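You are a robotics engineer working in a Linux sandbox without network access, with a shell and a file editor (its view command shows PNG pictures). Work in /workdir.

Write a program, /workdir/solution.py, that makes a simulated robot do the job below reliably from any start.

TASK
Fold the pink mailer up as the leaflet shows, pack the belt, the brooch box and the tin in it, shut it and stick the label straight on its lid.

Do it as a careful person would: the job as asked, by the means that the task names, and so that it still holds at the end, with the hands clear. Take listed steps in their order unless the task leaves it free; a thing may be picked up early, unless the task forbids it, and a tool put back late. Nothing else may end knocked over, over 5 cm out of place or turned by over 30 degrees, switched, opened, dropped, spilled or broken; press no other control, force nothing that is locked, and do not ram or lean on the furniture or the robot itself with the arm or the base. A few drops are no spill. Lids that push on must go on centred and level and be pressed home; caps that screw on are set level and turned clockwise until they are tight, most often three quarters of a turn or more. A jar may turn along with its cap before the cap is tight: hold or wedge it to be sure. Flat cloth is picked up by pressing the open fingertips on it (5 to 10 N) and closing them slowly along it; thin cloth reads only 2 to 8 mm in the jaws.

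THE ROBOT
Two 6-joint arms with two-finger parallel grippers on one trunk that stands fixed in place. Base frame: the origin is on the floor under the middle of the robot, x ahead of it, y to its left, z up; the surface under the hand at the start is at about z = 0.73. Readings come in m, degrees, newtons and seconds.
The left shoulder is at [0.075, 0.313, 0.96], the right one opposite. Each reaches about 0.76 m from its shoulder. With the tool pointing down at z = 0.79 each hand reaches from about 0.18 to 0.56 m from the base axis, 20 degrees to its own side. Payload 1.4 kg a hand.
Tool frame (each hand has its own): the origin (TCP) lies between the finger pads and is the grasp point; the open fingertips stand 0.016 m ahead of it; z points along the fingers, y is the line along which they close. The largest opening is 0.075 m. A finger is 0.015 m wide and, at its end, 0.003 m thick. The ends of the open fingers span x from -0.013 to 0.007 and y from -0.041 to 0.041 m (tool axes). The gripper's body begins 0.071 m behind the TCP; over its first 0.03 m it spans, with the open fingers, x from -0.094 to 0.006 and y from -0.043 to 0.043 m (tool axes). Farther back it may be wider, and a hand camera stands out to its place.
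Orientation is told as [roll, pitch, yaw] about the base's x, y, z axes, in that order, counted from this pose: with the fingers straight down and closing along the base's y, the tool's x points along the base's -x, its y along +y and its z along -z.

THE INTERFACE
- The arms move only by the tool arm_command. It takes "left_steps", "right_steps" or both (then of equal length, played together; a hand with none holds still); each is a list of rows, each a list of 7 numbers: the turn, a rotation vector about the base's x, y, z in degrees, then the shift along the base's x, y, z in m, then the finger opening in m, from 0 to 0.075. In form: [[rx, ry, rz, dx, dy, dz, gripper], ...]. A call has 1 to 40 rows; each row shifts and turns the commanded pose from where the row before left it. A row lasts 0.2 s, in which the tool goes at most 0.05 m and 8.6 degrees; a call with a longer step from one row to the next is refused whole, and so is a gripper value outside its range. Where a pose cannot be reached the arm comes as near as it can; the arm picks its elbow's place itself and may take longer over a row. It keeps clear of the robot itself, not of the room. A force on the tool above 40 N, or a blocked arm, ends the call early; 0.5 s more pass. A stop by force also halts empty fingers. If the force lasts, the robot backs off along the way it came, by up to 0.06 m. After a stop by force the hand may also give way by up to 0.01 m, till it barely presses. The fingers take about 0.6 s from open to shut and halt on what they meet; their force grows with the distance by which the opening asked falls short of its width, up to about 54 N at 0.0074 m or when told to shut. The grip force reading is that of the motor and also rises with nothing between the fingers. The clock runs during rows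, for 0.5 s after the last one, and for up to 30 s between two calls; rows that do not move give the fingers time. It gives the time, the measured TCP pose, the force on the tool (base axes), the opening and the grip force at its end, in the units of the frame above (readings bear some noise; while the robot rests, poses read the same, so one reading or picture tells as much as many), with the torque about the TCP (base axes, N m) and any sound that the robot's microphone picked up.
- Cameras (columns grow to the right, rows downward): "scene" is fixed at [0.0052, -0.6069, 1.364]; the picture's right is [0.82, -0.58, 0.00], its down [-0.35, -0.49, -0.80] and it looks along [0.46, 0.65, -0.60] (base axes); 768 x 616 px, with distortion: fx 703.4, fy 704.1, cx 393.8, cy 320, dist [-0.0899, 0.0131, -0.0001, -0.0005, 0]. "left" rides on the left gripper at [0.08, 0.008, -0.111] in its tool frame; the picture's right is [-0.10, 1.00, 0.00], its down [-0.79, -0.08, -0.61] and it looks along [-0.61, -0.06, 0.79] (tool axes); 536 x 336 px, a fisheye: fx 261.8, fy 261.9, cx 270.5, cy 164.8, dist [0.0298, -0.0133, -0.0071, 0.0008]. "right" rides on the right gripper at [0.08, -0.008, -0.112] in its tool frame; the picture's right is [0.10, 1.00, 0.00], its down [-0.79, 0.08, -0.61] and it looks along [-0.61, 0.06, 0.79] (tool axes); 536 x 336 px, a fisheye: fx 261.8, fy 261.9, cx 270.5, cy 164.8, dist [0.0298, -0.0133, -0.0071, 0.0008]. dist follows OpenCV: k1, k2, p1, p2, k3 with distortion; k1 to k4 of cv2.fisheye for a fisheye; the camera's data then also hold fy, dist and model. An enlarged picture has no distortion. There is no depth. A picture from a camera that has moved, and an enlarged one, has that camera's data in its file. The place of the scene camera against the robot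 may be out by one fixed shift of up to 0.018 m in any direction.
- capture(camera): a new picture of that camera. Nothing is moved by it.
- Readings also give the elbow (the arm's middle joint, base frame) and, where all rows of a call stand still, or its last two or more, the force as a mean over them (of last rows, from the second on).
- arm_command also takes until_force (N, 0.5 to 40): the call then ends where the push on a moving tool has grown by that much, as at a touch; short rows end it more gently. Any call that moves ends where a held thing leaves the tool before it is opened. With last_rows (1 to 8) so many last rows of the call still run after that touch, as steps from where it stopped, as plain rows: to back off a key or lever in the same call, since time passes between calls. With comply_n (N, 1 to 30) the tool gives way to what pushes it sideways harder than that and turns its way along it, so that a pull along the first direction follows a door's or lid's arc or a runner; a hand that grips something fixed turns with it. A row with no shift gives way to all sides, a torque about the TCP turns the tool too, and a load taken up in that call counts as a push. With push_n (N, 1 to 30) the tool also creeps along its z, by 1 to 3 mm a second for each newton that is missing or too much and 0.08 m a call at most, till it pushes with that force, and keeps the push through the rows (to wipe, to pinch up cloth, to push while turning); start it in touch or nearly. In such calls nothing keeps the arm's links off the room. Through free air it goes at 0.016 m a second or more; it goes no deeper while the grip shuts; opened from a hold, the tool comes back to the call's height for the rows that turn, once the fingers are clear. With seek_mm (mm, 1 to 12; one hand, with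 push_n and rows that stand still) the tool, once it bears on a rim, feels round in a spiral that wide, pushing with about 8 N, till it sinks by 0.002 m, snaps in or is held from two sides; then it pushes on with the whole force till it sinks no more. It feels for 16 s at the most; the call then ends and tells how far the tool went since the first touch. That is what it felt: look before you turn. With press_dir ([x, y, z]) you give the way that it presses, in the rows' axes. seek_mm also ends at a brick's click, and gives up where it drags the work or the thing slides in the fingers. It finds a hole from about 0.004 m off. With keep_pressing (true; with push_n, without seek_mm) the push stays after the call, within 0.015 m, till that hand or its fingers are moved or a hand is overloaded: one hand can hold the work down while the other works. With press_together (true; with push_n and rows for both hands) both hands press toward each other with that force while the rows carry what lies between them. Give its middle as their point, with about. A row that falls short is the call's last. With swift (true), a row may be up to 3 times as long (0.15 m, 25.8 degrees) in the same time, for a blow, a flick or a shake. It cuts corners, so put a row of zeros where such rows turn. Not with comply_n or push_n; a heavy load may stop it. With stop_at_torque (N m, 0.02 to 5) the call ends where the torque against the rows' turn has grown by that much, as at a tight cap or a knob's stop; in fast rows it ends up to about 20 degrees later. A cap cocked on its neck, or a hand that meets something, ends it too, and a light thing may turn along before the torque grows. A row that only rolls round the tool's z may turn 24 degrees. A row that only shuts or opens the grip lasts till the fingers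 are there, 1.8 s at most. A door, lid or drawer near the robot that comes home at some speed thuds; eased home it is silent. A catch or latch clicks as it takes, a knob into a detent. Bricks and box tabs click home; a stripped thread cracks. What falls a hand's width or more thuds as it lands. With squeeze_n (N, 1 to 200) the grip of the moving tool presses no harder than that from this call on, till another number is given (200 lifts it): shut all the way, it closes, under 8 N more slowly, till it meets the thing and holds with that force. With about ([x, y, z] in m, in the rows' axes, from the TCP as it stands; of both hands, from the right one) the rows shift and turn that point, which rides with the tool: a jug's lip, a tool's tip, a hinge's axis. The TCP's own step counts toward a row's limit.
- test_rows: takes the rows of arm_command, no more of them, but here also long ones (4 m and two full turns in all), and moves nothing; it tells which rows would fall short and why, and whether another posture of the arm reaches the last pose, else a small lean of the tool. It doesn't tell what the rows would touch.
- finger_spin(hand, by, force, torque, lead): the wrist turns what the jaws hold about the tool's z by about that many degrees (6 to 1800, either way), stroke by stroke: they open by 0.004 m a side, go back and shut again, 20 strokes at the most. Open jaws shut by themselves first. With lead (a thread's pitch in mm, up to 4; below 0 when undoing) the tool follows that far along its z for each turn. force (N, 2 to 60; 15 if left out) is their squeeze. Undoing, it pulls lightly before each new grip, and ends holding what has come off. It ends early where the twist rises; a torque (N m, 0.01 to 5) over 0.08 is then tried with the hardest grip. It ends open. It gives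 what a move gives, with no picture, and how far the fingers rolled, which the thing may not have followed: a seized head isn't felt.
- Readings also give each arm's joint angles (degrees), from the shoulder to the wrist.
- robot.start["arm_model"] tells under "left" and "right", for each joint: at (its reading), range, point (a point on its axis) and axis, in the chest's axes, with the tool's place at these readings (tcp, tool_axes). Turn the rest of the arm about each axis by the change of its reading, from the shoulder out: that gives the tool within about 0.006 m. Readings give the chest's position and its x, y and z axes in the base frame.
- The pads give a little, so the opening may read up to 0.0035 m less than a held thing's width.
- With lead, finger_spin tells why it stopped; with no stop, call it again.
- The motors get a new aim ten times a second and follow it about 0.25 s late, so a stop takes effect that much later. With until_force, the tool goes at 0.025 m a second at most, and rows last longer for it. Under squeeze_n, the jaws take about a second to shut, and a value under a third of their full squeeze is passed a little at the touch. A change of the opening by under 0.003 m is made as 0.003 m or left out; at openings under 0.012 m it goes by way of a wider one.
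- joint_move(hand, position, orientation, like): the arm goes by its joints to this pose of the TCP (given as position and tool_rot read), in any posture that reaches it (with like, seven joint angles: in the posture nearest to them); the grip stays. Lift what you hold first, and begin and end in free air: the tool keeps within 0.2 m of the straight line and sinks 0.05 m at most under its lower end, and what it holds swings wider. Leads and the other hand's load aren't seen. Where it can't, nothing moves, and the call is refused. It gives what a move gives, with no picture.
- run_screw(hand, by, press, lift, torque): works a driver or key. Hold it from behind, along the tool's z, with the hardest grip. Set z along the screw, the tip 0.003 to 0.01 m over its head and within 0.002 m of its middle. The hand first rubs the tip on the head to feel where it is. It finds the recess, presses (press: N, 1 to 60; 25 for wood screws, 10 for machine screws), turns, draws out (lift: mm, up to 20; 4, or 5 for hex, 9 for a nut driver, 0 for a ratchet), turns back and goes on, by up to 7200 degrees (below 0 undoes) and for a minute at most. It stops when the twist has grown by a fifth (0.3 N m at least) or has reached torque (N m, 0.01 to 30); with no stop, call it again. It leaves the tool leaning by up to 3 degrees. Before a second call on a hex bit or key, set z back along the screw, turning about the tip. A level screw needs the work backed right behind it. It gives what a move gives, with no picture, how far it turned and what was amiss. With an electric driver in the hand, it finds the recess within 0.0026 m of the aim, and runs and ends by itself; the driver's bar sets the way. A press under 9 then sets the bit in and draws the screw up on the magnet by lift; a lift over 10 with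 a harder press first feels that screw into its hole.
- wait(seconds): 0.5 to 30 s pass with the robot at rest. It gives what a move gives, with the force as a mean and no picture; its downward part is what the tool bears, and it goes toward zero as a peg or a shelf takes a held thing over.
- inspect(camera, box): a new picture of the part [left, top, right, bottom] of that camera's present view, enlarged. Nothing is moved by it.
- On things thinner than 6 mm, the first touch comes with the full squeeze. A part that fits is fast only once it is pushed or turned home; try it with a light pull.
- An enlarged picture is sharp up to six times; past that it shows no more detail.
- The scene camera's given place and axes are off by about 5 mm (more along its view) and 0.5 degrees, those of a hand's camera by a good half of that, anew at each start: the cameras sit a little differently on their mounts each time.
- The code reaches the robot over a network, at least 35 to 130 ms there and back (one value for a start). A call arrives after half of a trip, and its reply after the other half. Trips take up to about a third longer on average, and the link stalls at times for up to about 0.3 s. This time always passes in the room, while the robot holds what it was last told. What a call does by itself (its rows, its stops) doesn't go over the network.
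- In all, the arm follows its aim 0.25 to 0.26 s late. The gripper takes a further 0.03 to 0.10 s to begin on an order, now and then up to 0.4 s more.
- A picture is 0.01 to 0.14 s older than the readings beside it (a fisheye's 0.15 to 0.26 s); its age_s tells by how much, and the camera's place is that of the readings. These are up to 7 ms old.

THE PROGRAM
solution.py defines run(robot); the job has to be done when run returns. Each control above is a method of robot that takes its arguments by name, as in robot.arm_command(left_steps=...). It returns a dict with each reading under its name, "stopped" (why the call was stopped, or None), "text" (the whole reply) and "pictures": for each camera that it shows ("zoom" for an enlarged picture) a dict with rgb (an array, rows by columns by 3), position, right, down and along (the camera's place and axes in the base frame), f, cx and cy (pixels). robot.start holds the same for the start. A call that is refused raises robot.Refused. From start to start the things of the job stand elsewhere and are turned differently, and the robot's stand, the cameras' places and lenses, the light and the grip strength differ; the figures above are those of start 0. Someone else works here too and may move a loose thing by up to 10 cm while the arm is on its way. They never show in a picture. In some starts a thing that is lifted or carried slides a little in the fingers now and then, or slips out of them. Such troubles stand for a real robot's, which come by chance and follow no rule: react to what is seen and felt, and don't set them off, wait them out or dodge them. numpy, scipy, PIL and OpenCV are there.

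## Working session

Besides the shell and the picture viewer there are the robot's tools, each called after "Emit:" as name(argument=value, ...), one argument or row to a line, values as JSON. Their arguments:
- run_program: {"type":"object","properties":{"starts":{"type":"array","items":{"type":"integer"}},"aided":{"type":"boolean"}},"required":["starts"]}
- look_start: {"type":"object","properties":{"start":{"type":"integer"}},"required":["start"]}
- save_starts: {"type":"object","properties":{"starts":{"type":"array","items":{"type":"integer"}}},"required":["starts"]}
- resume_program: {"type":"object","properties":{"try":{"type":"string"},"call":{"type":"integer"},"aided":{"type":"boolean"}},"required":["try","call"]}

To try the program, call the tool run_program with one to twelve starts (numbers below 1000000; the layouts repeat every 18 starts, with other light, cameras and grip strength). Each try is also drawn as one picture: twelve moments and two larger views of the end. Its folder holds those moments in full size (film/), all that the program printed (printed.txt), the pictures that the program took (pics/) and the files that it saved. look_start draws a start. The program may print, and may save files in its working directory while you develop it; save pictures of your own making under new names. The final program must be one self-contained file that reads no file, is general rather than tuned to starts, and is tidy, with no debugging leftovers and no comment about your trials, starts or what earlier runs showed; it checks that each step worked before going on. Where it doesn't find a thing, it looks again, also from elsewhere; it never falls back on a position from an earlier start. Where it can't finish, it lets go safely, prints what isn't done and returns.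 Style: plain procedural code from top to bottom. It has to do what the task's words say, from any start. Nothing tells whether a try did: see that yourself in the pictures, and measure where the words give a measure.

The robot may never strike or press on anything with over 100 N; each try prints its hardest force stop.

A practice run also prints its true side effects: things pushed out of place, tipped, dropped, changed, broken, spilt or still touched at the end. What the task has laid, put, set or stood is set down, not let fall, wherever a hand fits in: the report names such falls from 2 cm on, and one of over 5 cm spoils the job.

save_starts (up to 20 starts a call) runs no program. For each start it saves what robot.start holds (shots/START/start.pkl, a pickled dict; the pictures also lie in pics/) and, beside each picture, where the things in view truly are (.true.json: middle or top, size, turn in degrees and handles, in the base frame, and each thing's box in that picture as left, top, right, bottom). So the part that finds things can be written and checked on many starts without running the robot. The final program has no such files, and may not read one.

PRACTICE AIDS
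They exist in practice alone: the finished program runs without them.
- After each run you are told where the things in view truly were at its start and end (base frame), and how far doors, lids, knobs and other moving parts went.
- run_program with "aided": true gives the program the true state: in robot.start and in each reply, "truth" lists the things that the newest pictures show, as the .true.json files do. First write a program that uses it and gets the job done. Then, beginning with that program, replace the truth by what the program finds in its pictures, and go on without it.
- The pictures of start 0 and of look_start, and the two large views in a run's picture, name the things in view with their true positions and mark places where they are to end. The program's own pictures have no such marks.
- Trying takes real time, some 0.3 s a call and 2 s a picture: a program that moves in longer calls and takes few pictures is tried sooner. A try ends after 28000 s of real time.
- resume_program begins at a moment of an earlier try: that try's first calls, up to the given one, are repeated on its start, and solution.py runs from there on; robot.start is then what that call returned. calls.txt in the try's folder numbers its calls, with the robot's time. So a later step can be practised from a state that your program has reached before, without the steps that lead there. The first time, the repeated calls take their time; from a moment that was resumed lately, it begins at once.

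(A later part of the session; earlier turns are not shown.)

```bash
cd /workdir; cat src/75_fold.py src/99_run.py
```

```text
# ---------------------------------------------------------------- the front and back walls

def pry_path(point, normal, side, top, chord):
    """One finger stands on the card, the other on the table just outside its edge; they shut, and the hand rocks."""
    point, normal = on_mailer(*point, 0), along_mailer(*normal, 0)
    R = axes(-cos(2.3) * UP - sin(2.3) * normal, side * cross(normal, UP))
    heel = -int(np.sign(normal @ R[:, 1]))

    def at(lift=0.0, gap=75.0, down=0.0, lean=0.0, share=1.0, angle=0.0, **more):
        way = pose(point - 71 * normal + (CARD + lift) * UP, turn(angle * cross(normal, UP)) @ R, gap,
                   -down * UP - lean * normal, heel)
        return dict(way, finger=heel * share, **more)

    return [at(25), at(5), at(down=16, share=0.3), at(0, 71, 16, 4, 0.3, shut=chord - 6),
            *(at(0, 71 - a / 12, 18 + a / 4, 4, 1, a, shut=chord - 6) for a in np.arange(0, top + 1, 4.0))]


def pry(hand, path):
    """Bend a flat panel up far enough for a finger to get under it."""
    enter(hand, path)
    move({hand: path[1]}, speed=8)
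    settle(hand)
    land(hand, path[2])
    move({hand: path[3]}, speed=2, rest=4, squeeze_n=12)
    move({hand: path[4:]}, spin=3)
    snap(hand); show(hand, f"pried {read_gap(hand):.1f}")  #dev
    way = shifted(path[-1], shut=75)
    ARM[hand]["way_out"] = []
    move({hand: [way, way, slack(way), slack(way, 8), shifted(path[0], 18 * UP)]}, speed=8, push=6, squeeze_n=200)


def front_pries():
    return [pry_path((x, -114.7), (0, -1), side, 24, 61) for x in (35, -35) for side in (1, -1)]


def front_sweep(x, tilt, swing, side, start):
    """A finger's pad takes the front wall by its rim and carries it over."""
    R = slanted(tilt, 90 + swing, 90 * side)
    finger = int(np.sign(R[:, 1] @ along_mailer(0, -1, 0)))

    def at(angle, away=0.0, inward=0.0, onward=0.0):
        out, ahead = along_mailer(0, -cos(angle), sin(angle)), along_mailer(0, sin(angle), cos(angle))
        rim = on_mailer(x, -54, CARD / 2) + 60.7 * out - CARD / 2 * ahead
        beyond = along_mailer(0, sin(tilt), -cos(tilt)) if angle < 90 - tilt else -out
        depth = min(np.interp(angle, (9, 45), (9.5, 16)), ((rim - MAILER["place"])[2] - 2) / cos(tilt))
        return pose(rim + depth * beyond + along_mailer(0, -away, 0),
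                    slanted(tilt + np.interp(angle, (90, 140), (0, 14)), 90 + swing, 90 * side),
                    np.interp(angle, (60, 100), (75, 30)), onward * ahead - inward * out, finger)

    bite = np.interp(start, (20, 45), (5, 0))
    return [shifted(at(start, 12), 25 * UP), at(start, 12), at(start, 1), at(start, 0, bite),
            *(at(a, 0, np.interp(a, (20, 45), (4, 0)), 2.5) for a in (*np.arange(start + 6, 143, 8), 148))]


def front_sweeps(hand, start):
    s = SIDE[hand]
    return (front_sweep(s * x, tilt, s * swing, side, start) for tilt in (25, 20, 16) for x in (25, -25, 50, -50)
            for swing in (0, 15) for side in (1, -1))


def raise_front_wall():
    """One hand pries the wall up and then carries it over, while the other one holds the base."""
    start, hands = float(fold("front wall")), HANDS[::-1]
    options = [[work(hand, front_pries())] * (start < 5)
               + [work(hand, front_sweeps(hand, max(start, 9)), presses(other(hand), (0, 30), 18))] for hand in hands]
    supported, toll = ([(-35, -127, 0), (35, -127, 0)], 150) if start < 5 else (BASE_CORNERS, 900)
    place, yaw, number = find_place(options, supported, toll)
    hand = hands[number]
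    if not is_here(place, yaw):
        drag(place, yaw)
    elif start < 5:
        pry(hand, roomiest(hand, front_pries()))
        MAILER["folds"]["front wall"] = 9.0
    else:
        sweep_front_wall(hand, best_path(options[number][-1]))


def sweep_front_wall(hand, path):
    x = in_mailer(path[0]["p"])[0]
    enter(hand, path)
    hold(other(hand), [(x, 30), (0.5 * x, 30), (-0.3 * x, 30)], path[::3] + path[-1:], [{"front wall": a} for a in (90, 120, 142)], 18, (0,))
    move({hand: path[1]}, speed=5)
    settle(hand)
    move({hand: path[2:4]}, speed=3, push=2)
    snap(hand); show(hand, "touch", path[0]["finger"])  #dev
    follow(hand, path[4:], on_mailer(0, -54, CARD / 2), along_mailer(-1, 0, 0), 4)
    pause(5)
    closeup(); show(hand, "swept", path[0]["finger"])  #dev
    back = [way for way in path[::-1] if in_mailer(contact(way))[1] > -75]
    release(hand, back + [shifted(back[-1], 45 * UP)])
    MAILER["folds"]["front wall"] = 82.0


def back_pries(hand):
    return [pry_path((99 * SIDE[hand], 111.6), (0, 1), side, 28, 58) for side in (1, -1)]


def back_sweep(s, pitches, swings, last_reach, start):
    """The shut fingers slide flat under the lid's far end and carry the lid, and with it the back wall, over."""
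    def at(angle, x, force=0.7):
        r = np.interp(angle, (0, 30, 120, 138), (186, 188, 178, last_reach))
        pitch, swing = (np.interp(angle, (50, 130), values) for values in (pitches, swings))
        return pose(on_mailer(s * x, 54 + r * cos(angle), max(6, r * sin(angle))),
                    tool((-s * cos(pitch) * cos(swing), cos(pitch) * sin(swing), -sin(pitch)), -Y_AXIS),
                    0, force * along_mailer(0, -sin(angle), cos(angle)))

    begin = max(0, start - 14)
    angles = [a for a in (*range(10, 131, 10), 138) if a > begin]
    return [shifted(at(begin, 95, 0), 30 * UP if start < 20 else along_mailer(50 * s, 0, 0)), at(begin, 95, 0), at(begin, 56, 0),
            *(at(a, np.interp(a, (0, 30), (57, 45))) for a in angles), at(142, 45, 2), at(146, 45, 3)]


def back_sweeps(hand, start):
    return (back_sweep(SIDE[hand], (pitch, last[0]), (swing, last[1]), reach, start) for reach in (85, 105)
            for pitch in (24, 28, 32) for swing in (15, 25, 35, 45) for last in ((55, 0), (50, 15), (65, 15)))


def raise_back_wall():
    """One hand pries the wall up by an ear and then carries it over by the lid."""
    flat, start = bool(fold("back wall") < 6.5), fold("back wall") + 0.6 * fold("lid")
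    options = [[work(hand, back_pries(hand))] * flat
               + [work(hand, back_sweeps(hand, max(start, 9)), presses(other(hand), (-160 * SIDE[hand], 0), 16))] for hand in HANDS]
    place, yaw, number = find_place(options, BASE_CORNERS, 200 if flat else 900, front_holds())
    hand = HANDS[number]
    if not is_here(place, yaw):
        drag(place, yaw)
    elif flat:
        pry(hand, roomiest(hand, back_pries(hand)))
        MAILER["folds"]["back wall"] = 9.0
    else:
        sweep_back_wall(hand, best_path(options[number][-1]), start < 30)


def sweep_back_wall(hand, path, unbroken):
    """The lid's weight and the crease's spring are too much for a hold on a side flap, until the crease has been broken."""
    holder, s = other(hand), SIDE[other(hand)]
    angles = np.array([angle_of(*(in_mailer(way["p"])[1:] - (54, 0))) for way in path])
    enter(hand, path)
    if unbroken:
        first = [way for way, angle in zip(path, angles) if angle < 95]
        hold(holder, [(0, -10), (30 * s, -10)], first[::3] + first[-1:], [{"back wall": a, "lid": 6} for a in (70, 86)], 16)
        move({hand: path[1]}, speed=6)
        settle(hand)
        move({hand: path[2]}, speed=4)
        move({hand: first[3:]}, speed=10)
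        closeup(); show(hand, "first")  #dev
        move({hand: [slack(way) for way in first[:4:-1]]}, speed=12)
        release(holder)
        MAILER["folds"]["back wall"] = 45.0
    rest = path[6:] if unbroken else path[1:]
    hold(holder, [(s * x, y) for x, y in ((170, 0), (150, 0), (160, -15), (185, -10))], rest[::3] + rest[-1:],
         [{"back wall": a} for a in (70, 90, 110, 125, 140, 150)], 16, (60, 45))
    move({hand: rest}, speed=10)
    pause(5)
    closeup(); show(hand, "swept")  #dev
    back = [way for way, angle in zip(path[2:], angles[2:]) if angle > 62][::-1]
    release(hand, back + [shifted(back[-1], along_mailer(-70 * s, 0, 20))])
    MAILER["folds"].update({"back wall": 80.0, "lid": 0.0})


# ---------------------------------------------------------------- the ears and the sides

def ear_approaches(hand):
    """Roughly how a hand comes to its ears."""
    s = SIDE[hand]
    for tilt in (45, 34):
        back, front = slanted(tilt, 90 + 120 * s, 105 * s), slanted(34, 90 + 60 * s, 120 * s)
        ways = [pose(on_mailer(s * x, y, z), R) for x, y, z, R in ((151, 76, 28, back), (125, 74, 10, back), (125, -72, 12, front))]
        yield ways[:1] + ways


def roll_works(hand):
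    """Rolling a side and locking it, beside the other hand that holds the mailer."""
    holding = on_back_ear(91, CARD, force=-10 * UP) if hand == "left" else astride("left", 16, 10)
    return [work(hand, [[astride(hand, 18)] * 3], [holding]), work(hand, roll_paths(hand))]


def ear_is_in(name):
    return fold(name) > 78


def ears(hand):
    return [f"{hand} {end} ear" for end in ("front", "back")]


def ears_are_in(hand):
    return all(map(ear_is_in, ears(hand)))


def fold_ears(hand):
    """A hand folds the ears on its own side, while the other one holds the front wall."""
    works = front_holds() + [work(hand, ear_approaches(hand))] + (roll_works(hand) if hand == "left" else [])
    if hold_front(HANDS if hands_for_front() == [hand] else [other(hand)], *find_place([works])[:2]) == hand:
        return
    bear(other(hand), 10)
    look("back wall")
    for name, y in zip(ears(hand), (-64, 64)):
        if not ear_is_in(name):
            fold_flap(hand, name, (85 * SIDE[hand], y), 160, (1.6, 1.0), 40)


def on_back_ear(wall, gap, **more):
    point = vec(84, 54, CARD / 2) + 28 * vec(0, cos(wall), sin(wall)) + 21 * vec(0, -sin(wall), cos(wall))
    return dict(pose(on_mailer(*point), slanted(wall - 46, 90), gap), **more)


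def hold_back_ear():
    """The right hand pinches its back ear and holds the back wall upright by it, so that no ear props up a wall's top."""
    def way_in(way):
        return [shifted(way, 45 * UP - 20 * way["R"][:, 2]), way]

    start = fold("back wall")
    pinch("right", way_in(on_back_ear(start, 34)))
    move({"right": [on_back_ear(angle, CARD, shut=0) for angle in np.linspace(start, 91, 4)]}, spin=3, rest=0)
    ARM["right"]["way_out"] = way_in(on_back_ear(91, 30))[::-1]
    bear("right", 10)
    MAILER["folds"]["back wall"] = 91.0


def side_panels(hand):
    return [f"{hand} {part}" for part in ("outer wall", "wall top", "inner wall")]


def side_is_locked(hand):
    outer, top, inner = map(fold, side_panels(hand))
    return outer > 82 and outer + top + inner > 255


def astride(hand, z, force=0.0, x=84.5, gap=10.0, **more):
    """The fingers on both faces of a side wall, and the palm's edge over its top. An open hand leans away from the other."""
    R = turn(along_mailer(0, SIDE[hand] * (gap - 10) / 6, 0)) @ slanted(48, 90)
    return dict(pose(on_mailer(SIDE[hand] * x, 32, z), R, gap, -force * UP), **more)


def roll_path(hand, forward_tilt, inward_tilt):
    """The outer finger lifts the side flap; the inner one rolls its end over and down."""
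    s = SIDE[hand]
    crease = vec(88 * s, 0, CARD / 2)

    def ray(angle):
        return vec(s * cos(angle), 0, sin(angle))

    def way(point, push, angle, force, gap=0.0):
        R = (turn(np.interp(angle, (20, 135, 195, 240), (inward_tilt, 23, 20, 3)) * along_mailer(0, s, 0))
             @ slanted(np.interp(angle, (90, 220), (forward_tilt, 48)), 90))
        point = point - push * (CARD / 2 + np.abs(along_mailer(*push) @ R) @ (4.5, 1.5, 0))
        return pose(on_mailer(*point), R, gap, force * along_mailer(*push), s)

    def lift(angle, r, force=0.8):
        return way(crease + r * ray(angle), ray(angle + 90), angle, force)

    def roll(bend):
        point = crease + 61.5 * UP + 7 * ray(90 + bend / 2) + 38 * ray(90 + bend) + np.interp(bend, (0, 120), (0, 28)) * Y_AXIS
        gap = (94 + np.interp(bend, (90, 140), (12, 0)) - s * point[0]) * np.interp(bend, (15, 60), (0, 1))
        return way(point, ray(180 + bend), 90 + bend, 1.5, min(gap, 75))

    return [shifted(lift(14, 158, 0), 15 * UP), lift(14, 148, 0), lift(14, 116, 0),
            *(lift(a, np.interp(a, (20, 90), (116, 107))) for a in (22, 32, 43, 54, 66, 78, 90)),
            *(roll(bend) for bend in range(15, 136, 15)), astride(hand, 22, 0, 79, 28)]


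def roll_paths(hand):
    return (roll_path(hand, a, b) for a in (35, 25, 45, 15) for b in (30, 20, 40))


def roll_side(hand):
    """The holding hand tips the mailer so that a finger gets under the side flap, which is then rolled over the ears."""
    s, holder = SIDE[hand], other(hand)
    path = roomiest(hand, roll_paths(hand), [folded(without=side_panels(hand))])
    grip, tip, pivot = ARM[holder]["aim"], turn(13 * along_mailer(0, -s, 0)), on_mailer(-s * 88, 0, 0)
    enter(hand, path)
    move({holder: [slack(grip), dict(slack(grip), p=pivot + tip @ (grip["p"] - pivot), R=tip @ grip["R"])]}, spin=2.5)
    closeup(); show(holder, "rocked")  #dev
    move({hand: path[1:3]}, speed=8, rest=0)
    move({holder: [slack(grip), grip], hand: path[3]}, spin=2)
    move({hand: path[4:16]}, speed=7, rest=0)
    STATE["heard"] = ""
    ARM[hand]["way_out"] = [astride(hand, z, 0, 80, 30) for z in (10, 20, 45, 80)]
    move({hand: path[16:]}, speed=5, squeeze_n=6)
    closeup(); show(hand, f"rolled {read_gap(hand):.1f}", s)  #dev


def lock_side(hand):
    """Squeeze the double wall shut and press on its top till the tabs click into their slots."""
    move({hand: astride(hand, 16, 0, 79, 28)}, speed=4)
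    move({hand: astride(hand, 18, shut=0)}, speed=3, rest=4, squeeze_n=200)
    for force, squeeze in ((0, 9), (12, 9), (18, 9), (24, 9), (24, 6), (24, 3)):
        note("lock", force, squeeze, read_gap(hand), STATE["heard"])  #dev
        if "click" in STATE["heard"]:
            break
        move({hand: astride(hand, 11 if force else 18, force, shut=0)}, speed=3, push=3, rest=3, squeeze_n=squeeze)
    closeup(); show(hand, f"locked {read_gap(hand):.1f} {STATE['heard']}")  #dev
    if "click" not in STATE["heard"]:
        raise Failed(f"the {hand} side's tabs did not click")
    MAILER["folds"].update(dict.fromkeys(side_panels(hand) + ["front wall", "back wall"], 90.0))
    move({hand: [astride(hand, 16, 0, 83, 18), astride(hand, 11, 20, 83, 18)]}, speed=3, rest=2, squeeze_n=200)
    move({hand: astride(hand, 16, 0, 83, 18)}, speed=3, rest=0)


def fold_left_side():
    hold_back_ear()
    look(*ears("left"))
    roll_side("left")
    lock_side("left")


def fold_right_side():
    way = astride("left", 16, gap=30)
    enter("left", [shifted(way, 64 * UP), way])
    settle("left")
    move({"left": way}, speed=10)
    move({"left": astride("left", 16, shut=0)}, rest=3, squeeze_n=200)
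    if not 6 < read_gap("left") < 13:
        raise Failed("the left hand did not get hold of its side wall")
    ARM["left"]["holding"] = True
    slide("left", *find_place([roll_works("right")])[:2])
    bear("left", 10)
    look()
    roll_side("right")
    lock_side("right")


# ---------------------------------------------------------------- the job

def repeat(step, is_done, panels, tries):
    """Work at a step, look at what came of it, and go on till it is done."""
    for _ in range(tries):
        if is_done():
            return
        try:
            step()
        except Failed as trouble:
            print("Trouble:", trouble)
            note("TROUBLE", trouble)  #dev
        withdraw()
        look(*panels)
    if not is_done():
        raise Failed("it did not work in several tries")


def get_ready():
    calibrate()
    survey()


def do_front_wall():
    repeat(raise_front_wall, lambda: fold("front wall") > 72, ["front wall"], 7)


def do_back_wall():
    repeat(raise_back_wall, lambda: fold("back wall") > 70, ["front wall", "back wall", "lid"], 7)


def do_right_ears():
    repeat(lambda: fold_ears("right"), lambda: ears_are_in("right"), ["front wall", "back wall", *ears("right")], 4)


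def do_left_ears():
    repeat(lambda: fold_ears("left"), lambda: ears_are_in("left"), ["front wall", "back wall", *ears("left")], 4)


def do_left_side():
    repeat(fold_left_side, lambda: side_is_locked("left"), ["back wall", "left back ear", *side_panels("left")], 3)


def do_right_side():
    repeat(fold_right_side, lambda: side_is_locked("right"), side_panels("right"), 3)


def do_packing():
    for name in GOODS:
        for attempt in range(7):
            here, inside = THINGS[name]["foot"], on_mailer(0, 0, CARD)
            look_for(name, "left", [here, inside, (here + inside) / 2, THINGS["tray"]["foot"], here + (60, 90, 0), here - (60, 90, 0)])
            if is_packed(name):
                break
            if attempt == 6:
                raise Failed(f"the {name} is not in the mailer")
            try:
                pack(name)
            except Failed as trouble:
                print("Trouble:", trouble)
                note("TROUBLE", trouble)  #dev
                release("left")
            STATE["at work on"] = ()
    withdraw()
    look("lid")


def do_left_flaps():
    repeat(fold_tuck_and_left_wing, lambda: tuck_is_folded() and wing_is_folded("left"), ["lid", "tuck", "left lid wing"], 4)


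def do_right_wing():
    repeat(fold_right_wing, lambda: wing_is_folded("right"), ["lid", "tuck", "right lid wing"], 3)


def do_lid():
    repeat(shut_lid, lid_is_shut, ["lid", "tuck"], 2)


def do_label():
    repeat(stick_label, label_is_on, [], 4)


STEPS = [get_ready, do_front_wall, do_back_wall, do_right_ears, do_left_ears, do_left_side, do_right_side, do_packing,
         do_left_flaps, do_right_wing, do_lid, do_label]
```

```bash
cd /workdir; cat src/80_pack.py src/45_look.py dev/devlib.py
```

```text
# ---------------------------------------------------------------- packing

# Each thing's width in the jaws, the hand's tilt, where it is set down and to which X it is then pushed.
GOODS = {"brooch box": dict(width=50, tilt=38, spot=(20, 24), push=42),
         "belt": dict(width=52, tilt=36, spot=(-21, 21), push=-38),
         "tin": dict(width=46, tilt=24, spot=(-1, -17), push=None)}
GRIP_HEIGHT = 6.0


def is_packed(name):
    """Inside, and clear of where the lid's flaps come down."""
    x, y, _ = in_mailer(THINGS[name]["foot"])
    return abs(x) < 74 - GOODS[name]["width"] / 2 and GOODS[name]["width"] / 2 - 46 < y < 36


def grip_pose(foot, tilt, heading, gap):
    ahead = along_mailer(cos(heading), sin(heading), 0)
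    return pose(foot + GRIP_HEIGHT * UP + tilt / 12 * ahead, slanted(tilt, heading), gap)


def grips(name, foot, tilts, yaw=None):
    """Ways down onto a thing: onto a box by two of its faces, onto the others from any side."""
    square = name == "brooch box" and yaw is not None
    headings = yaw - MAILER["yaw"] + np.arange(0, 360, 90) if square else np.arange(0, 360, 10)
    for tilt in tilts:
        for heading in sorted(headings, key=lambda a: abs(wrap(a - 90))):
            way = grip_pose(foot, tilt, heading, GOODS[name]["width"] + (12 if is_inside(foot) else 20))
            yield [shifted(way, 55 * UP), shifted(way, 20 * UP), way]


def halfway_place(name, tilt):
    """A free place on the table where a thing can be set down as it is held, and taken again as it has to be."""
    around = outline_points()
    places = plane_grid(STATE["table edge"] + np.arange(60, 400, 30), np.arange(60, 480, 30), MAILER["place"][2]).reshape(-1, 3)
    for foot in sorted(places, key=lambda place: np.linalg.norm(place[:2] - (430, 240))):
        if min(box_gaps(foot, ROOM.values()), np.linalg.norm(around - foot, axis=1).min() - 30) > 55:
            cost, path = least_crowded("left", grips(name, foot, [tilt]))
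            if cost < 40:
                return path[-1]
    raise Failed(f"there is no free place for the {name}")


def pick(name, path):
    """Go down onto a thing, making sure on the way that it is still there, and lift it."""
    hand = "left"
    enter(hand, path)
    for level in (0, 1):
        move({hand: path[level]}, speed=12)
        settle(hand)
        was = THINGS[name]["foot"]
        view = take(hand)
        keep("thing", [view])  #dev
        if not spot(name, [view], was, 24) or np.linalg.norm(THINGS[name]["foot"] - was) > 20:
            raise Failed(f"the {name} is not where it was")
        path = [shifted(way, THINGS[name]["foot"] - was) for way in path]
        ARM[hand]["way_out"] = path[::-1]
    move({hand: path[1:]}, speed=4, rest=0)
    move({hand: shifted(path[2], gap=GOODS[name]["width"], shut=0)}, rest=5, squeeze_n=20)
    snap(hand); show(hand, f"grip {read_gap(hand):.1f}")  #dev
    if not -9 < read_gap(hand) - GOODS[name]["width"] < 3:
        raise Failed(f"the {name} was not gripped squarely")
    move({hand: shifted(path[0], gap=read_gap(hand), shut=0)}, speed=10, rest=0)
    ARM[hand]["way_out"] = []


def put(name, down):
    """Carry what the left hand holds to a pose, set it down and open the fingers."""
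    hand, width = "left", read_gap("left")
    down = dict(down, gap=width, shut=0)
    travel(hand, shifted(down, along_mailer(0, -8, 85)), bulk=24)
    settle(hand)
    snap(hand); show(hand, f"over {read_gap(hand):.1f}")  #dev
    if read_gap(hand) < width - 12:
        raise Failed(f"the {name} slipped out of the fingers")
    free = pose(down["p"], down["R"], width + 7)
    ARM[hand]["way_out"] = [free, shifted(free, 55 * UP), shifted(free, along_mailer(0, -8, 85))]
    move({hand: [shifted(down, 55 * UP), shifted(down, 8 * UP)]}, speed=8, rest=0)
    move({hand: shifted(down, -1 * UP, force=-2 * UP)}, speed=2, push=1)
    snap(hand); show(hand, "down"); things()  #dev
    move({hand: [free, free, shifted(free, 24 * UP)]}, speed=6, rest=0, squeeze_n=200)
    THINGS[name] = dict(THINGS[name], foot=on_ground(down["p"]))


def push_aside(name, down, width):
    """The hand does not fit beside a side wall, so a thing is pushed there with the shut fingers."""
    goods, hand = GOODS[name], "left"
    s = np.sign(goods["push"])
    behind = shifted(down, along_mailer(-s * (width / 2 + 11), 0, 1), gap=0.0)
    end = shifted(behind, along_mailer(goods["push"] - goods["spot"][0] + s * 8, 0, 0))
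    back = shifted(end, along_mailer(-s * 6, 0, 0))
    move({hand: [shifted(down, 24 * UP, gap=0.0), shifted(behind, 23 * UP)]}, speed=10, rest=0)
    ARM[hand]["way_out"] = [back, shifted(back, along_mailer(0, -6, 75))]
    move({hand: [behind, end, end, back]}, speed=5, rest=0)


def pack(name):
    """A thing that cannot be taken at the tilt at which it goes into the mailer is first moved to a handier place."""
    goods, thing = GOODS[name], THINGS[name]
    STATE["at work on"] = ("tray", *GOODS)
    ROOM.pop(name, None)
    cost, path = least_crowded("left", grips(name, thing["foot"], goods["tilt"] + vec(0, 4, -4, 8, 12), thing["yaw"]))
    direct = cost < 450
    if not direct:
        path = roomiest("left", grips(name, thing["foot"], range(0, 53, 4), thing["yaw"]))
    note("room", "left", cost)  #dev
    tilt = np.degrees(np.arccos(-path[0]["R"][2, 2]))
    down = (grip_pose(on_mailer(*goods["spot"], CARD), np.clip(tilt, goods["tilt"], goods["tilt"] + 8), 90, 0) if direct
            else halfway_place(name, tilt))
    pick(name, path)
    width = read_gap("left")
    put(name, down)
    if direct and goods["push"]:
        push_aside(name, down, width)
    release("left")
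    snap("left"); things()  #dev


# ---------------------------------------------------------------- the lid

def pinch_lid(hand):
    """Take the upright lid by its edge, over its flat wing."""
    s = SIDE[hand]
    across, up, _ = panel_axes("lid")

    def path(pitch, y, flip):
        way = pose(on_mailer(*on_panel("lid", s * 63, y)), tool(-s * cos(pitch) * across - sin(pitch) * up, flip * up), 36)
        return [shifted(way, -82 * way["R"][:, 2]), shifted(way, -40 * way["R"][:, 2]), way]

    pinch(hand, roomiest(hand, (path(pitch, y, flip) for pitch, y in ((22, 146), (30, 145), (38, 143)) for flip in (1, -1)),
                         [folded({"tuck": 100}, ("lid", hand + " lid wing"))]))
    bear(hand, 10)


def pinch_tuck(hand):
    """Take the folded tuck flap, and so keep the lid upright."""
    s = SIDE[hand]
    across, along, face = panel_axes("tuck")

    def path(slant, flip):
        z = -s * sin(slant) * across - cos(slant) * along
        way = pose(on_mailer(*on_panel("tuck", s * 35, 240)), tool(z, flip * cross(z, face)), 30)
        return [shifted(way, -62 * way["R"][:, 2]), way]

    pinch(hand, roomiest(hand, (path(slant, flip) for slant in (45, 35, 55, 25, 65) for flip in (1, -1)),
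                         [folded(without=("tuck",))]))
    bear(hand, 6, on_mailer(*on_panel("lid", s * 20, 218.5)))


def tuck_is_folded():
    return fold("tuck") > 52


def wing_is_folded(hand):
    return fold(hand + " lid wing") > 86.5


def fold_tuck_and_left_wing():
    """The tuck flap is left short of square, so that its spring will hold the lid shut."""
    pinch_lid("right")
    look("lid", "tuck", "left lid wing")
    if not tuck_is_folded():
        fold_flap("left", "tuck", (-30, 218.5), 122, (6, 3), 45)
        look("lid", "tuck")
    if tuck_is_folded() and not wing_is_folded("left"):
        fold_flap("left", "left lid wing", (-77.5, 168), 165 if fold("left lid wing") < 70 else 170, (2.3, 1.2))


def fold_right_wing():
    pinch_tuck("left")
    look("lid", "tuck", "right lid wing")
    fold_flap("right", "right lid wing", (77.5, 168), 165 if fold("right lid wing") < 70 else 170, (2.6, 1.2))


def shut_path(swing, flip, first_tilt):
    """One finger bends the tuck flap in, the other leads the lid down behind it and presses it home."""
    hinge = on_panel("lid", 0, 115)

    def ray(angle):
        return vec(0, -sin(angle), cos(angle))

    def way(behind, tilt, gap, force):
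        R = tool(cos(swing) * ray(180 + tilt) - sin(swing) * X_AXIS, flip * X_AXIS)
        return pose(on_mailer(*(behind + gap / 2 * ray(90 + tilt))), R, gap, along_mailer(0, *force))

    def both(lid, tuck, tilt, force, wider=0.0, rise=0.0):
        corner = hinge + 103.5 * ray(lid)
        ahead = corner + 37 * ray(lid + tuck) + CARD / 2 * ray(lid + tuck - 90)
        line, back = ray(90 + tilt), ray(lid - 90)
        gap = wider + (CARD / 2 - (ahead - corner) @ back) / (-line @ back)
        return way(ahead - gap * line + rise * UP, tilt, gap, force)

    def one(lid, tilt, gap, force=3.5):
        return way(hinge + 72 * ray(lid) + CARD / 2 * ray(lid - 90), tilt, gap, (0, -force))

    tuck = fold("tuck")
    return [both(0, tuck, first_tilt, (0, 0), 10, 35), both(0, tuck, first_tilt, (0, 0), 10, 6), both(0, tuck, first_tilt, (0, 0), 8),
            both(0, 90, first_tilt, (0, -4), 6), both(0, 105, first_tilt, (0.3, -4.5), 5), both(2, 122, first_tilt, (0.3, -4.5)),
            *(both(lid, np.interp(lid, (0, 60), (122, 114)), np.interp(lid, (0, 60), (first_tilt, 30)),
                   (-np.interp(lid, (15, 40), (2, 0)), np.interp(lid, (15, 45), (-4.5, -2.5))))
              for lid in (10, 20, 30, 40, 50, 58, 64, 69)),
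            one(71, 15, 44), one(74, 0, 48), one(82, 0, 52), one(90, 0, 52), one(90, 0, 52, 9)]


def lid_is_shut():
    return fold("lid") + fold("back wall") > 174


def shut_lid():
    path = roomiest("right", (shut_path(swing, flip, tilt) for tilt in (-14, -6) for swing in (0, 15, 30) for flip in (1, -1)), [])
    enter("right", path)
    move({"right": path[1]}, speed=8)
    settle("right")
    for first, last in ((2, 6), (6, 8), (8, 11), (11, 14), (14, 16), (16, 18), (18, 19)):
        move({"right": path[first:last]}, speed=7, push=2)
        closeup(); show("right", f"lid {read_gap('right'):.1f}")  #dev
    release("right", [slack(path[-1]), slack(path[-1], 150)])
    MAILER["folds"].update({"lid": 90.0, "tuck": 90.0})


# ---------------------------------------------------------------- the label

LABEL_SPOT, LID_TOP = 23.0, 62.5


def label_is_on():
    x, y, z = in_mailer(THINGS["label"]["foot"])
    return abs(x - LABEL_SPOT) < 25 and abs(y) < 16 and abs(z - LID_TOP) < 8


def label_axes(yaw, pitch, swing, flip):
    """Tool axes with the jaws' plane sloping down along a label."""
    T = turn(yaw * UP) @ turn(-pitch * X_AXIS)
    z = T @ vec(-sin(swing), cos(swing), 0)
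    return axes(z, flip * cross(z, T[:, 2]))


def label_pick(swing, flip):
    """(cost, path) onto the label's free end; the flatter the fingers lie, the less they bend it."""
    label = THINGS["label"]
    grip, choices = label["foot"] + turn(label["yaw"] * UP) @ vec(0, -25, 4), []
    for pitch in (32, 40, 48, 56):
        way = pose(grip, label_axes(label["yaw"], pitch, swing, flip), 24 + (pitch - 32) / 2)
        path = [shifted(way, -35 * way["R"][:, 2]), way, shifted(way, 62 * UP, gap=0.0)]
        choices.append((least_crowded("right", [path])[0] + 0.6 * (pitch - 32) ** 2 + 0.04 * swing ** 2, path))
    return min(choices, key=lambda choice: choice[0])


def label_work():
    """Paths that take the label, bring its far end and then all of it down on the lid, and back out from under it."""
    paths, costs = [], []
    for swing in (0, 15, -15, 30, -30, 45, -45):
        for flip in (1, -1):
            cost, taking = label_pick(swing, flip)
            for pitch in (32, 40, 48, 56) if np.isfinite(cost) else ():
                R = label_axes(MAILER["yaw"], pitch, swing, flip)
                path = [pose(on_mailer(LABEL_SPOT - 1, 36 - 62 * cos(a), LID_TOP + 62 * sin(a)), R) for a in np.linspace(pitch + 4, 8, 5)]
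                path.append(shifted(path[-1], along_mailer(0, -30, 3), gap=10.0, taking=taking))
                short = np.maximum(CARD_ROOM - card_gaps(arm_balls("right", stacked(path[-2:])), folded()), 0)
                paths.append(path)
                costs.append(cost + 0.4 * (pitch - 32) ** 2 + (short ** 2).sum(1).max())
    if not paths:
        raise Failed("the label is out of reach")
    order = np.argsort(costs)
    return dict(work("right", [paths[i] for i in order]), tolls=np.sort(costs))


def stick_label():
    look_for("label", "right", [THINGS["feeder"]["foot"]] * 2)
    THINGS["feeder"] = THINGS["label"]
    furnish()
    STATE["at work on"] = ("feeder",)
    del ROOM["label"]
    job = label_work()
    place, yaw, _ = find_place([[job]], toll=250)
    if not is_here(place, yaw):
        drag(place, yaw, LID_TOP)
        return
    *lay, out = best_path(job)
    ready, grip, lifted = out["taking"]
    furnish()
    STATE["at work on"] = ("feeder", "label")
    enter("right", [ready, grip])
    settle("right")
    snap("right")  #dev
    move({"right": grip}, speed=5)
    settle("right")
    move({"right": shifted(grip, gap=0.0)}, rest=4, squeeze_n=200)
    snap("right"); lab("shut")  #dev
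    ARM["right"]["way_out"] = []
    move({"right": lifted}, speed=3)
    snap("right"); lab("lifted")  #dev
    del ROOM["label"]
    travel("right", shifted(lay[0], 25 * UP), bulk=10)
    settle("right")
    snap("right"); closeup(130); lab("over")  #dev
    move({"right": lay}, speed=3)
    free = shifted(lay[-1], 3 * UP, gap=10.0)
    away = [shifted(out, along_mailer(*step)) for step in ((0, -8, 30), (70, -8, 55), (140, 0, 80))]
    hold("left", [(LABEL_SPOT, 22, LID_TOP)], [free, out, *away], [], 6, (24, 0))
    move({"right": free}, rest=3)
    move({"right": out}, speed=2, rest=0)
    move({"right": away}, rest=0)
    go_home("right")
    first = ARM["left"]["aim"]
    for y in (8, -6, -20, -32, 33):
        way, last = shifted(first, along_mailer(0, y - 22, 0)), ARM["left"]["aim"]
        move({"left": [slack(last), slack(last, 7), slack(way, 7)]}, speed=6, rest=0)
        ARM["left"]["way_out"] = [slack(way), slack(way, 8), slack(way, 25)]
        land("left", way)
    release("left")
    closeup(130); lab("end")  #dev
    look_for("label", "left", [on_mailer(LABEL_SPOT, 0, LID_TOP)] * 2)


# ---------------------------------------------------------------- looking at the mailer as it is folded

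def view_poses(hand, eye, target):
    """Poses, rolled every way, in which the hand's camera sees a target just over its fingers."""
    place, camera_axes = ARM[hand]["camera"]
    ahead = unit(target - eye)
    aimed = axes(ahead, cross(ahead, Y_AXIS + 0.01)) @ turn(vec(-13, 0, 0)) @ camera_axes.T
    R = np.array([turn(roll * ahead) @ aimed for roll in range(0, 360, 15)])
    return pose(eye - R @ place, R, 75)


def view_from(hand, eyes, target):
    """A picture from the first of some places that the hand's camera can take, or None."""
    for eye in eyes:
        ways = view_poses(hand, eye, target)
        q, margin = inverse(hand, ways["p"], ways["R"])
        fit = np.flatnonzero((margin > 10) & (clearance(hand, ways) > 35))
        if len(fit):
            best = fit[np.abs(q[fit] - ARM[hand]["q"]).sum(1).argmin()]
            travel(hand, pose(ways["p"][best], ways["R"][best], 75), rest=2)
            return take(hand)
    note("no view", hand, in_mailer(eyes[0]))  #dev
    return None


def mailer_views(hand):
    s = SIDE[hand]
    views = []
    for x, y, z in ((190, -90, 270), (270, 50, 230), (70, -30, 380)):
        eyes = [on_mailer(s * (x + dx), y + dy, z + dz) for dx, dy, dz in
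                ((0, 0, 0), (0, 0, 35), (30, 25, 35), (30, -30, 35), (60, 0, 70), (0, 50, 70), (90, -40, 70))]
        views.append(view_from(hand, eyes, on_mailer(0, 15, 55)))
    return [view for view in views if view]


def look(*names):
    """With the hands that are free, find where the mailer lies and how far these panels are folded."""
    views = []
    for hand in HANDS:
        if not ARM[hand]["way_out"]:
            views += mailer_views(hand)
            go_home(hand)
    fit_mailer(views, names)

import json, time, pickle, os
np.set_printoptions(suppress=True,linewidth=200,precision=1)
LOG=open('log.txt','w'); T_START=time.time()
def note(*a):
    print(globals()['WRAP'].n if 'WRAP' in globals() else '',*[round(float(x),1) if isinstance(x,(float,np.floating)) else x for x in a],file=LOG); LOG.flush()
TRUTH={}; T0={}
def absorb(r):
    for t in r.get('truth',[]) if isinstance(r,dict) else []:
        TRUTH[t['name'].replace('pink mailer ','').replace(' flap','')]=dict(t,n=globals()['WRAP'].n)
def tstr():
    n=max([t['n'] for t in TRUTH.values()],default=0); T={k:t for k,t in TRUTH.items() if t['n']>=n-1}; s=''
    if 'pink mailer' in T:
        m=T['pink mailer']; s+=f"M{np.round(1000*vec(*m['centre'])).astype(int)} {m['yaw']:.0f} t{m['tilt']} "
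    return s+' '.join(f"{''.join(w[0] for w in k.split())}={t['now']:.0f}" for k,t in sorted(T.items()) if 'now' in t and abs(t['now'])>0.5)
def show(h,tag='',finger=0):
    p,R=true_pose(h); w=ARM[h]['aim']
    note(tag,h[0],'aim',in_mailer(w['p']+finger*w['gap']/2*w['R'][:,1]),'is',in_mailer(p+finger*read_gap(h)/2*R[:,1]),tstr())
DATA=open('views.pkl','wb')
def keep(kind,views,**more):
    pickle.dump(dict(kind=kind,n=WRAP.n,views=[{k:v for k,v in w.items() if k not in('pink','hidden','behind arms')} for w in views],truth=dict(TRUTH),T0=dict(T0),
        MAILER=pickle.loads(pickle.dumps(MAILER)),ARM={h:dict(ARM[h]) for h in HANDS},ROOM=dict(ROOM),THINGS=dict(THINGS),**more),DATA); DATA.flush()
def snap(*cams):
    keep('snap',[take(c) for c in cams])
def zoom(P,half):
    c=dict(STATE['robot'].start['pictures']['scene']); c['eye'],c['axes']=given_pose(c)
    u,v=project(c,P); a=half*c['f']/np.linalg.norm(P-c['eye'])
    return STATE['robot'].inspect(camera='scene',box=[int(max(0,u-a*1.25)),int(max(0,v-a)),int(min(767,u+a*1.25)),int(min(615,v+a))])
def closeup(half=260): return zoom(on_mailer(0,20,50),half)
def centre(name):
    c=1000*vec(*TRUTH[name]['centre'])
    if not T0: m=TRUTH['pink mailer']; o=1000*vec(*m['centre']); T0.update(o=o,d=(MAILER['place']-o)*(1,1,0)+(MAILER['place'][2]-730)*UP,y=MAILER['yaw']-m['yaw']); note('frame',T0['d'],T0['y'])
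    return turn(T0['y']*UP)@(c-T0['o'])+T0['o']+T0['d']
def off_truth(name,t):
    n={'tray':'order tray'}.get(name,name)
    return 'no truth' if n not in TRUTH or 'foot' not in t else f"off {(t['foot']-centre(n))[:2]} {wrap(t['yaw']-TRUTH[n]['yaw']-T0['y'],90):.0f}"
def things(): note(*[f"{n}{in_mailer(centre(n)).round()} {TRUTH[n]['yaw']:.0f} t{TRUTH[n]['tilt']}" for n in GOODS if n in TRUTH])
def lab(tag=''):
    t=TRUTH.get('label'); note(tag,'label',in_mailer(centre('label')),'from tip',(centre('label')-true_pose('right')[0]).round(),t['yaw']-MAILER['yaw'],t['tilt'],f'gap {read_gap("right"):.1f}')
def true_mailer():
    m=TRUTH['pink mailer']; c=centre('pink mailer')
    return dict(place=vec(c[0],c[1],MAILER['place'][2]),yaw=m['yaw']+T0['y'],folds={k:t['now'] for k,t in TRUTH.items() if 'now' in t})
def fit_mailer(views,names):
    z=closeup()['pictures']['zoom']; keep('look',views,names=names,zoom=z); was=dict(MAILER); MAILER.update(true_mailer())
    note('LOOK',len(views),'moved',((MAILER['place']-was['place'])@turn(was['yaw']*UP))[:2],MAILER['yaw']-was['yaw'],tstr())
```

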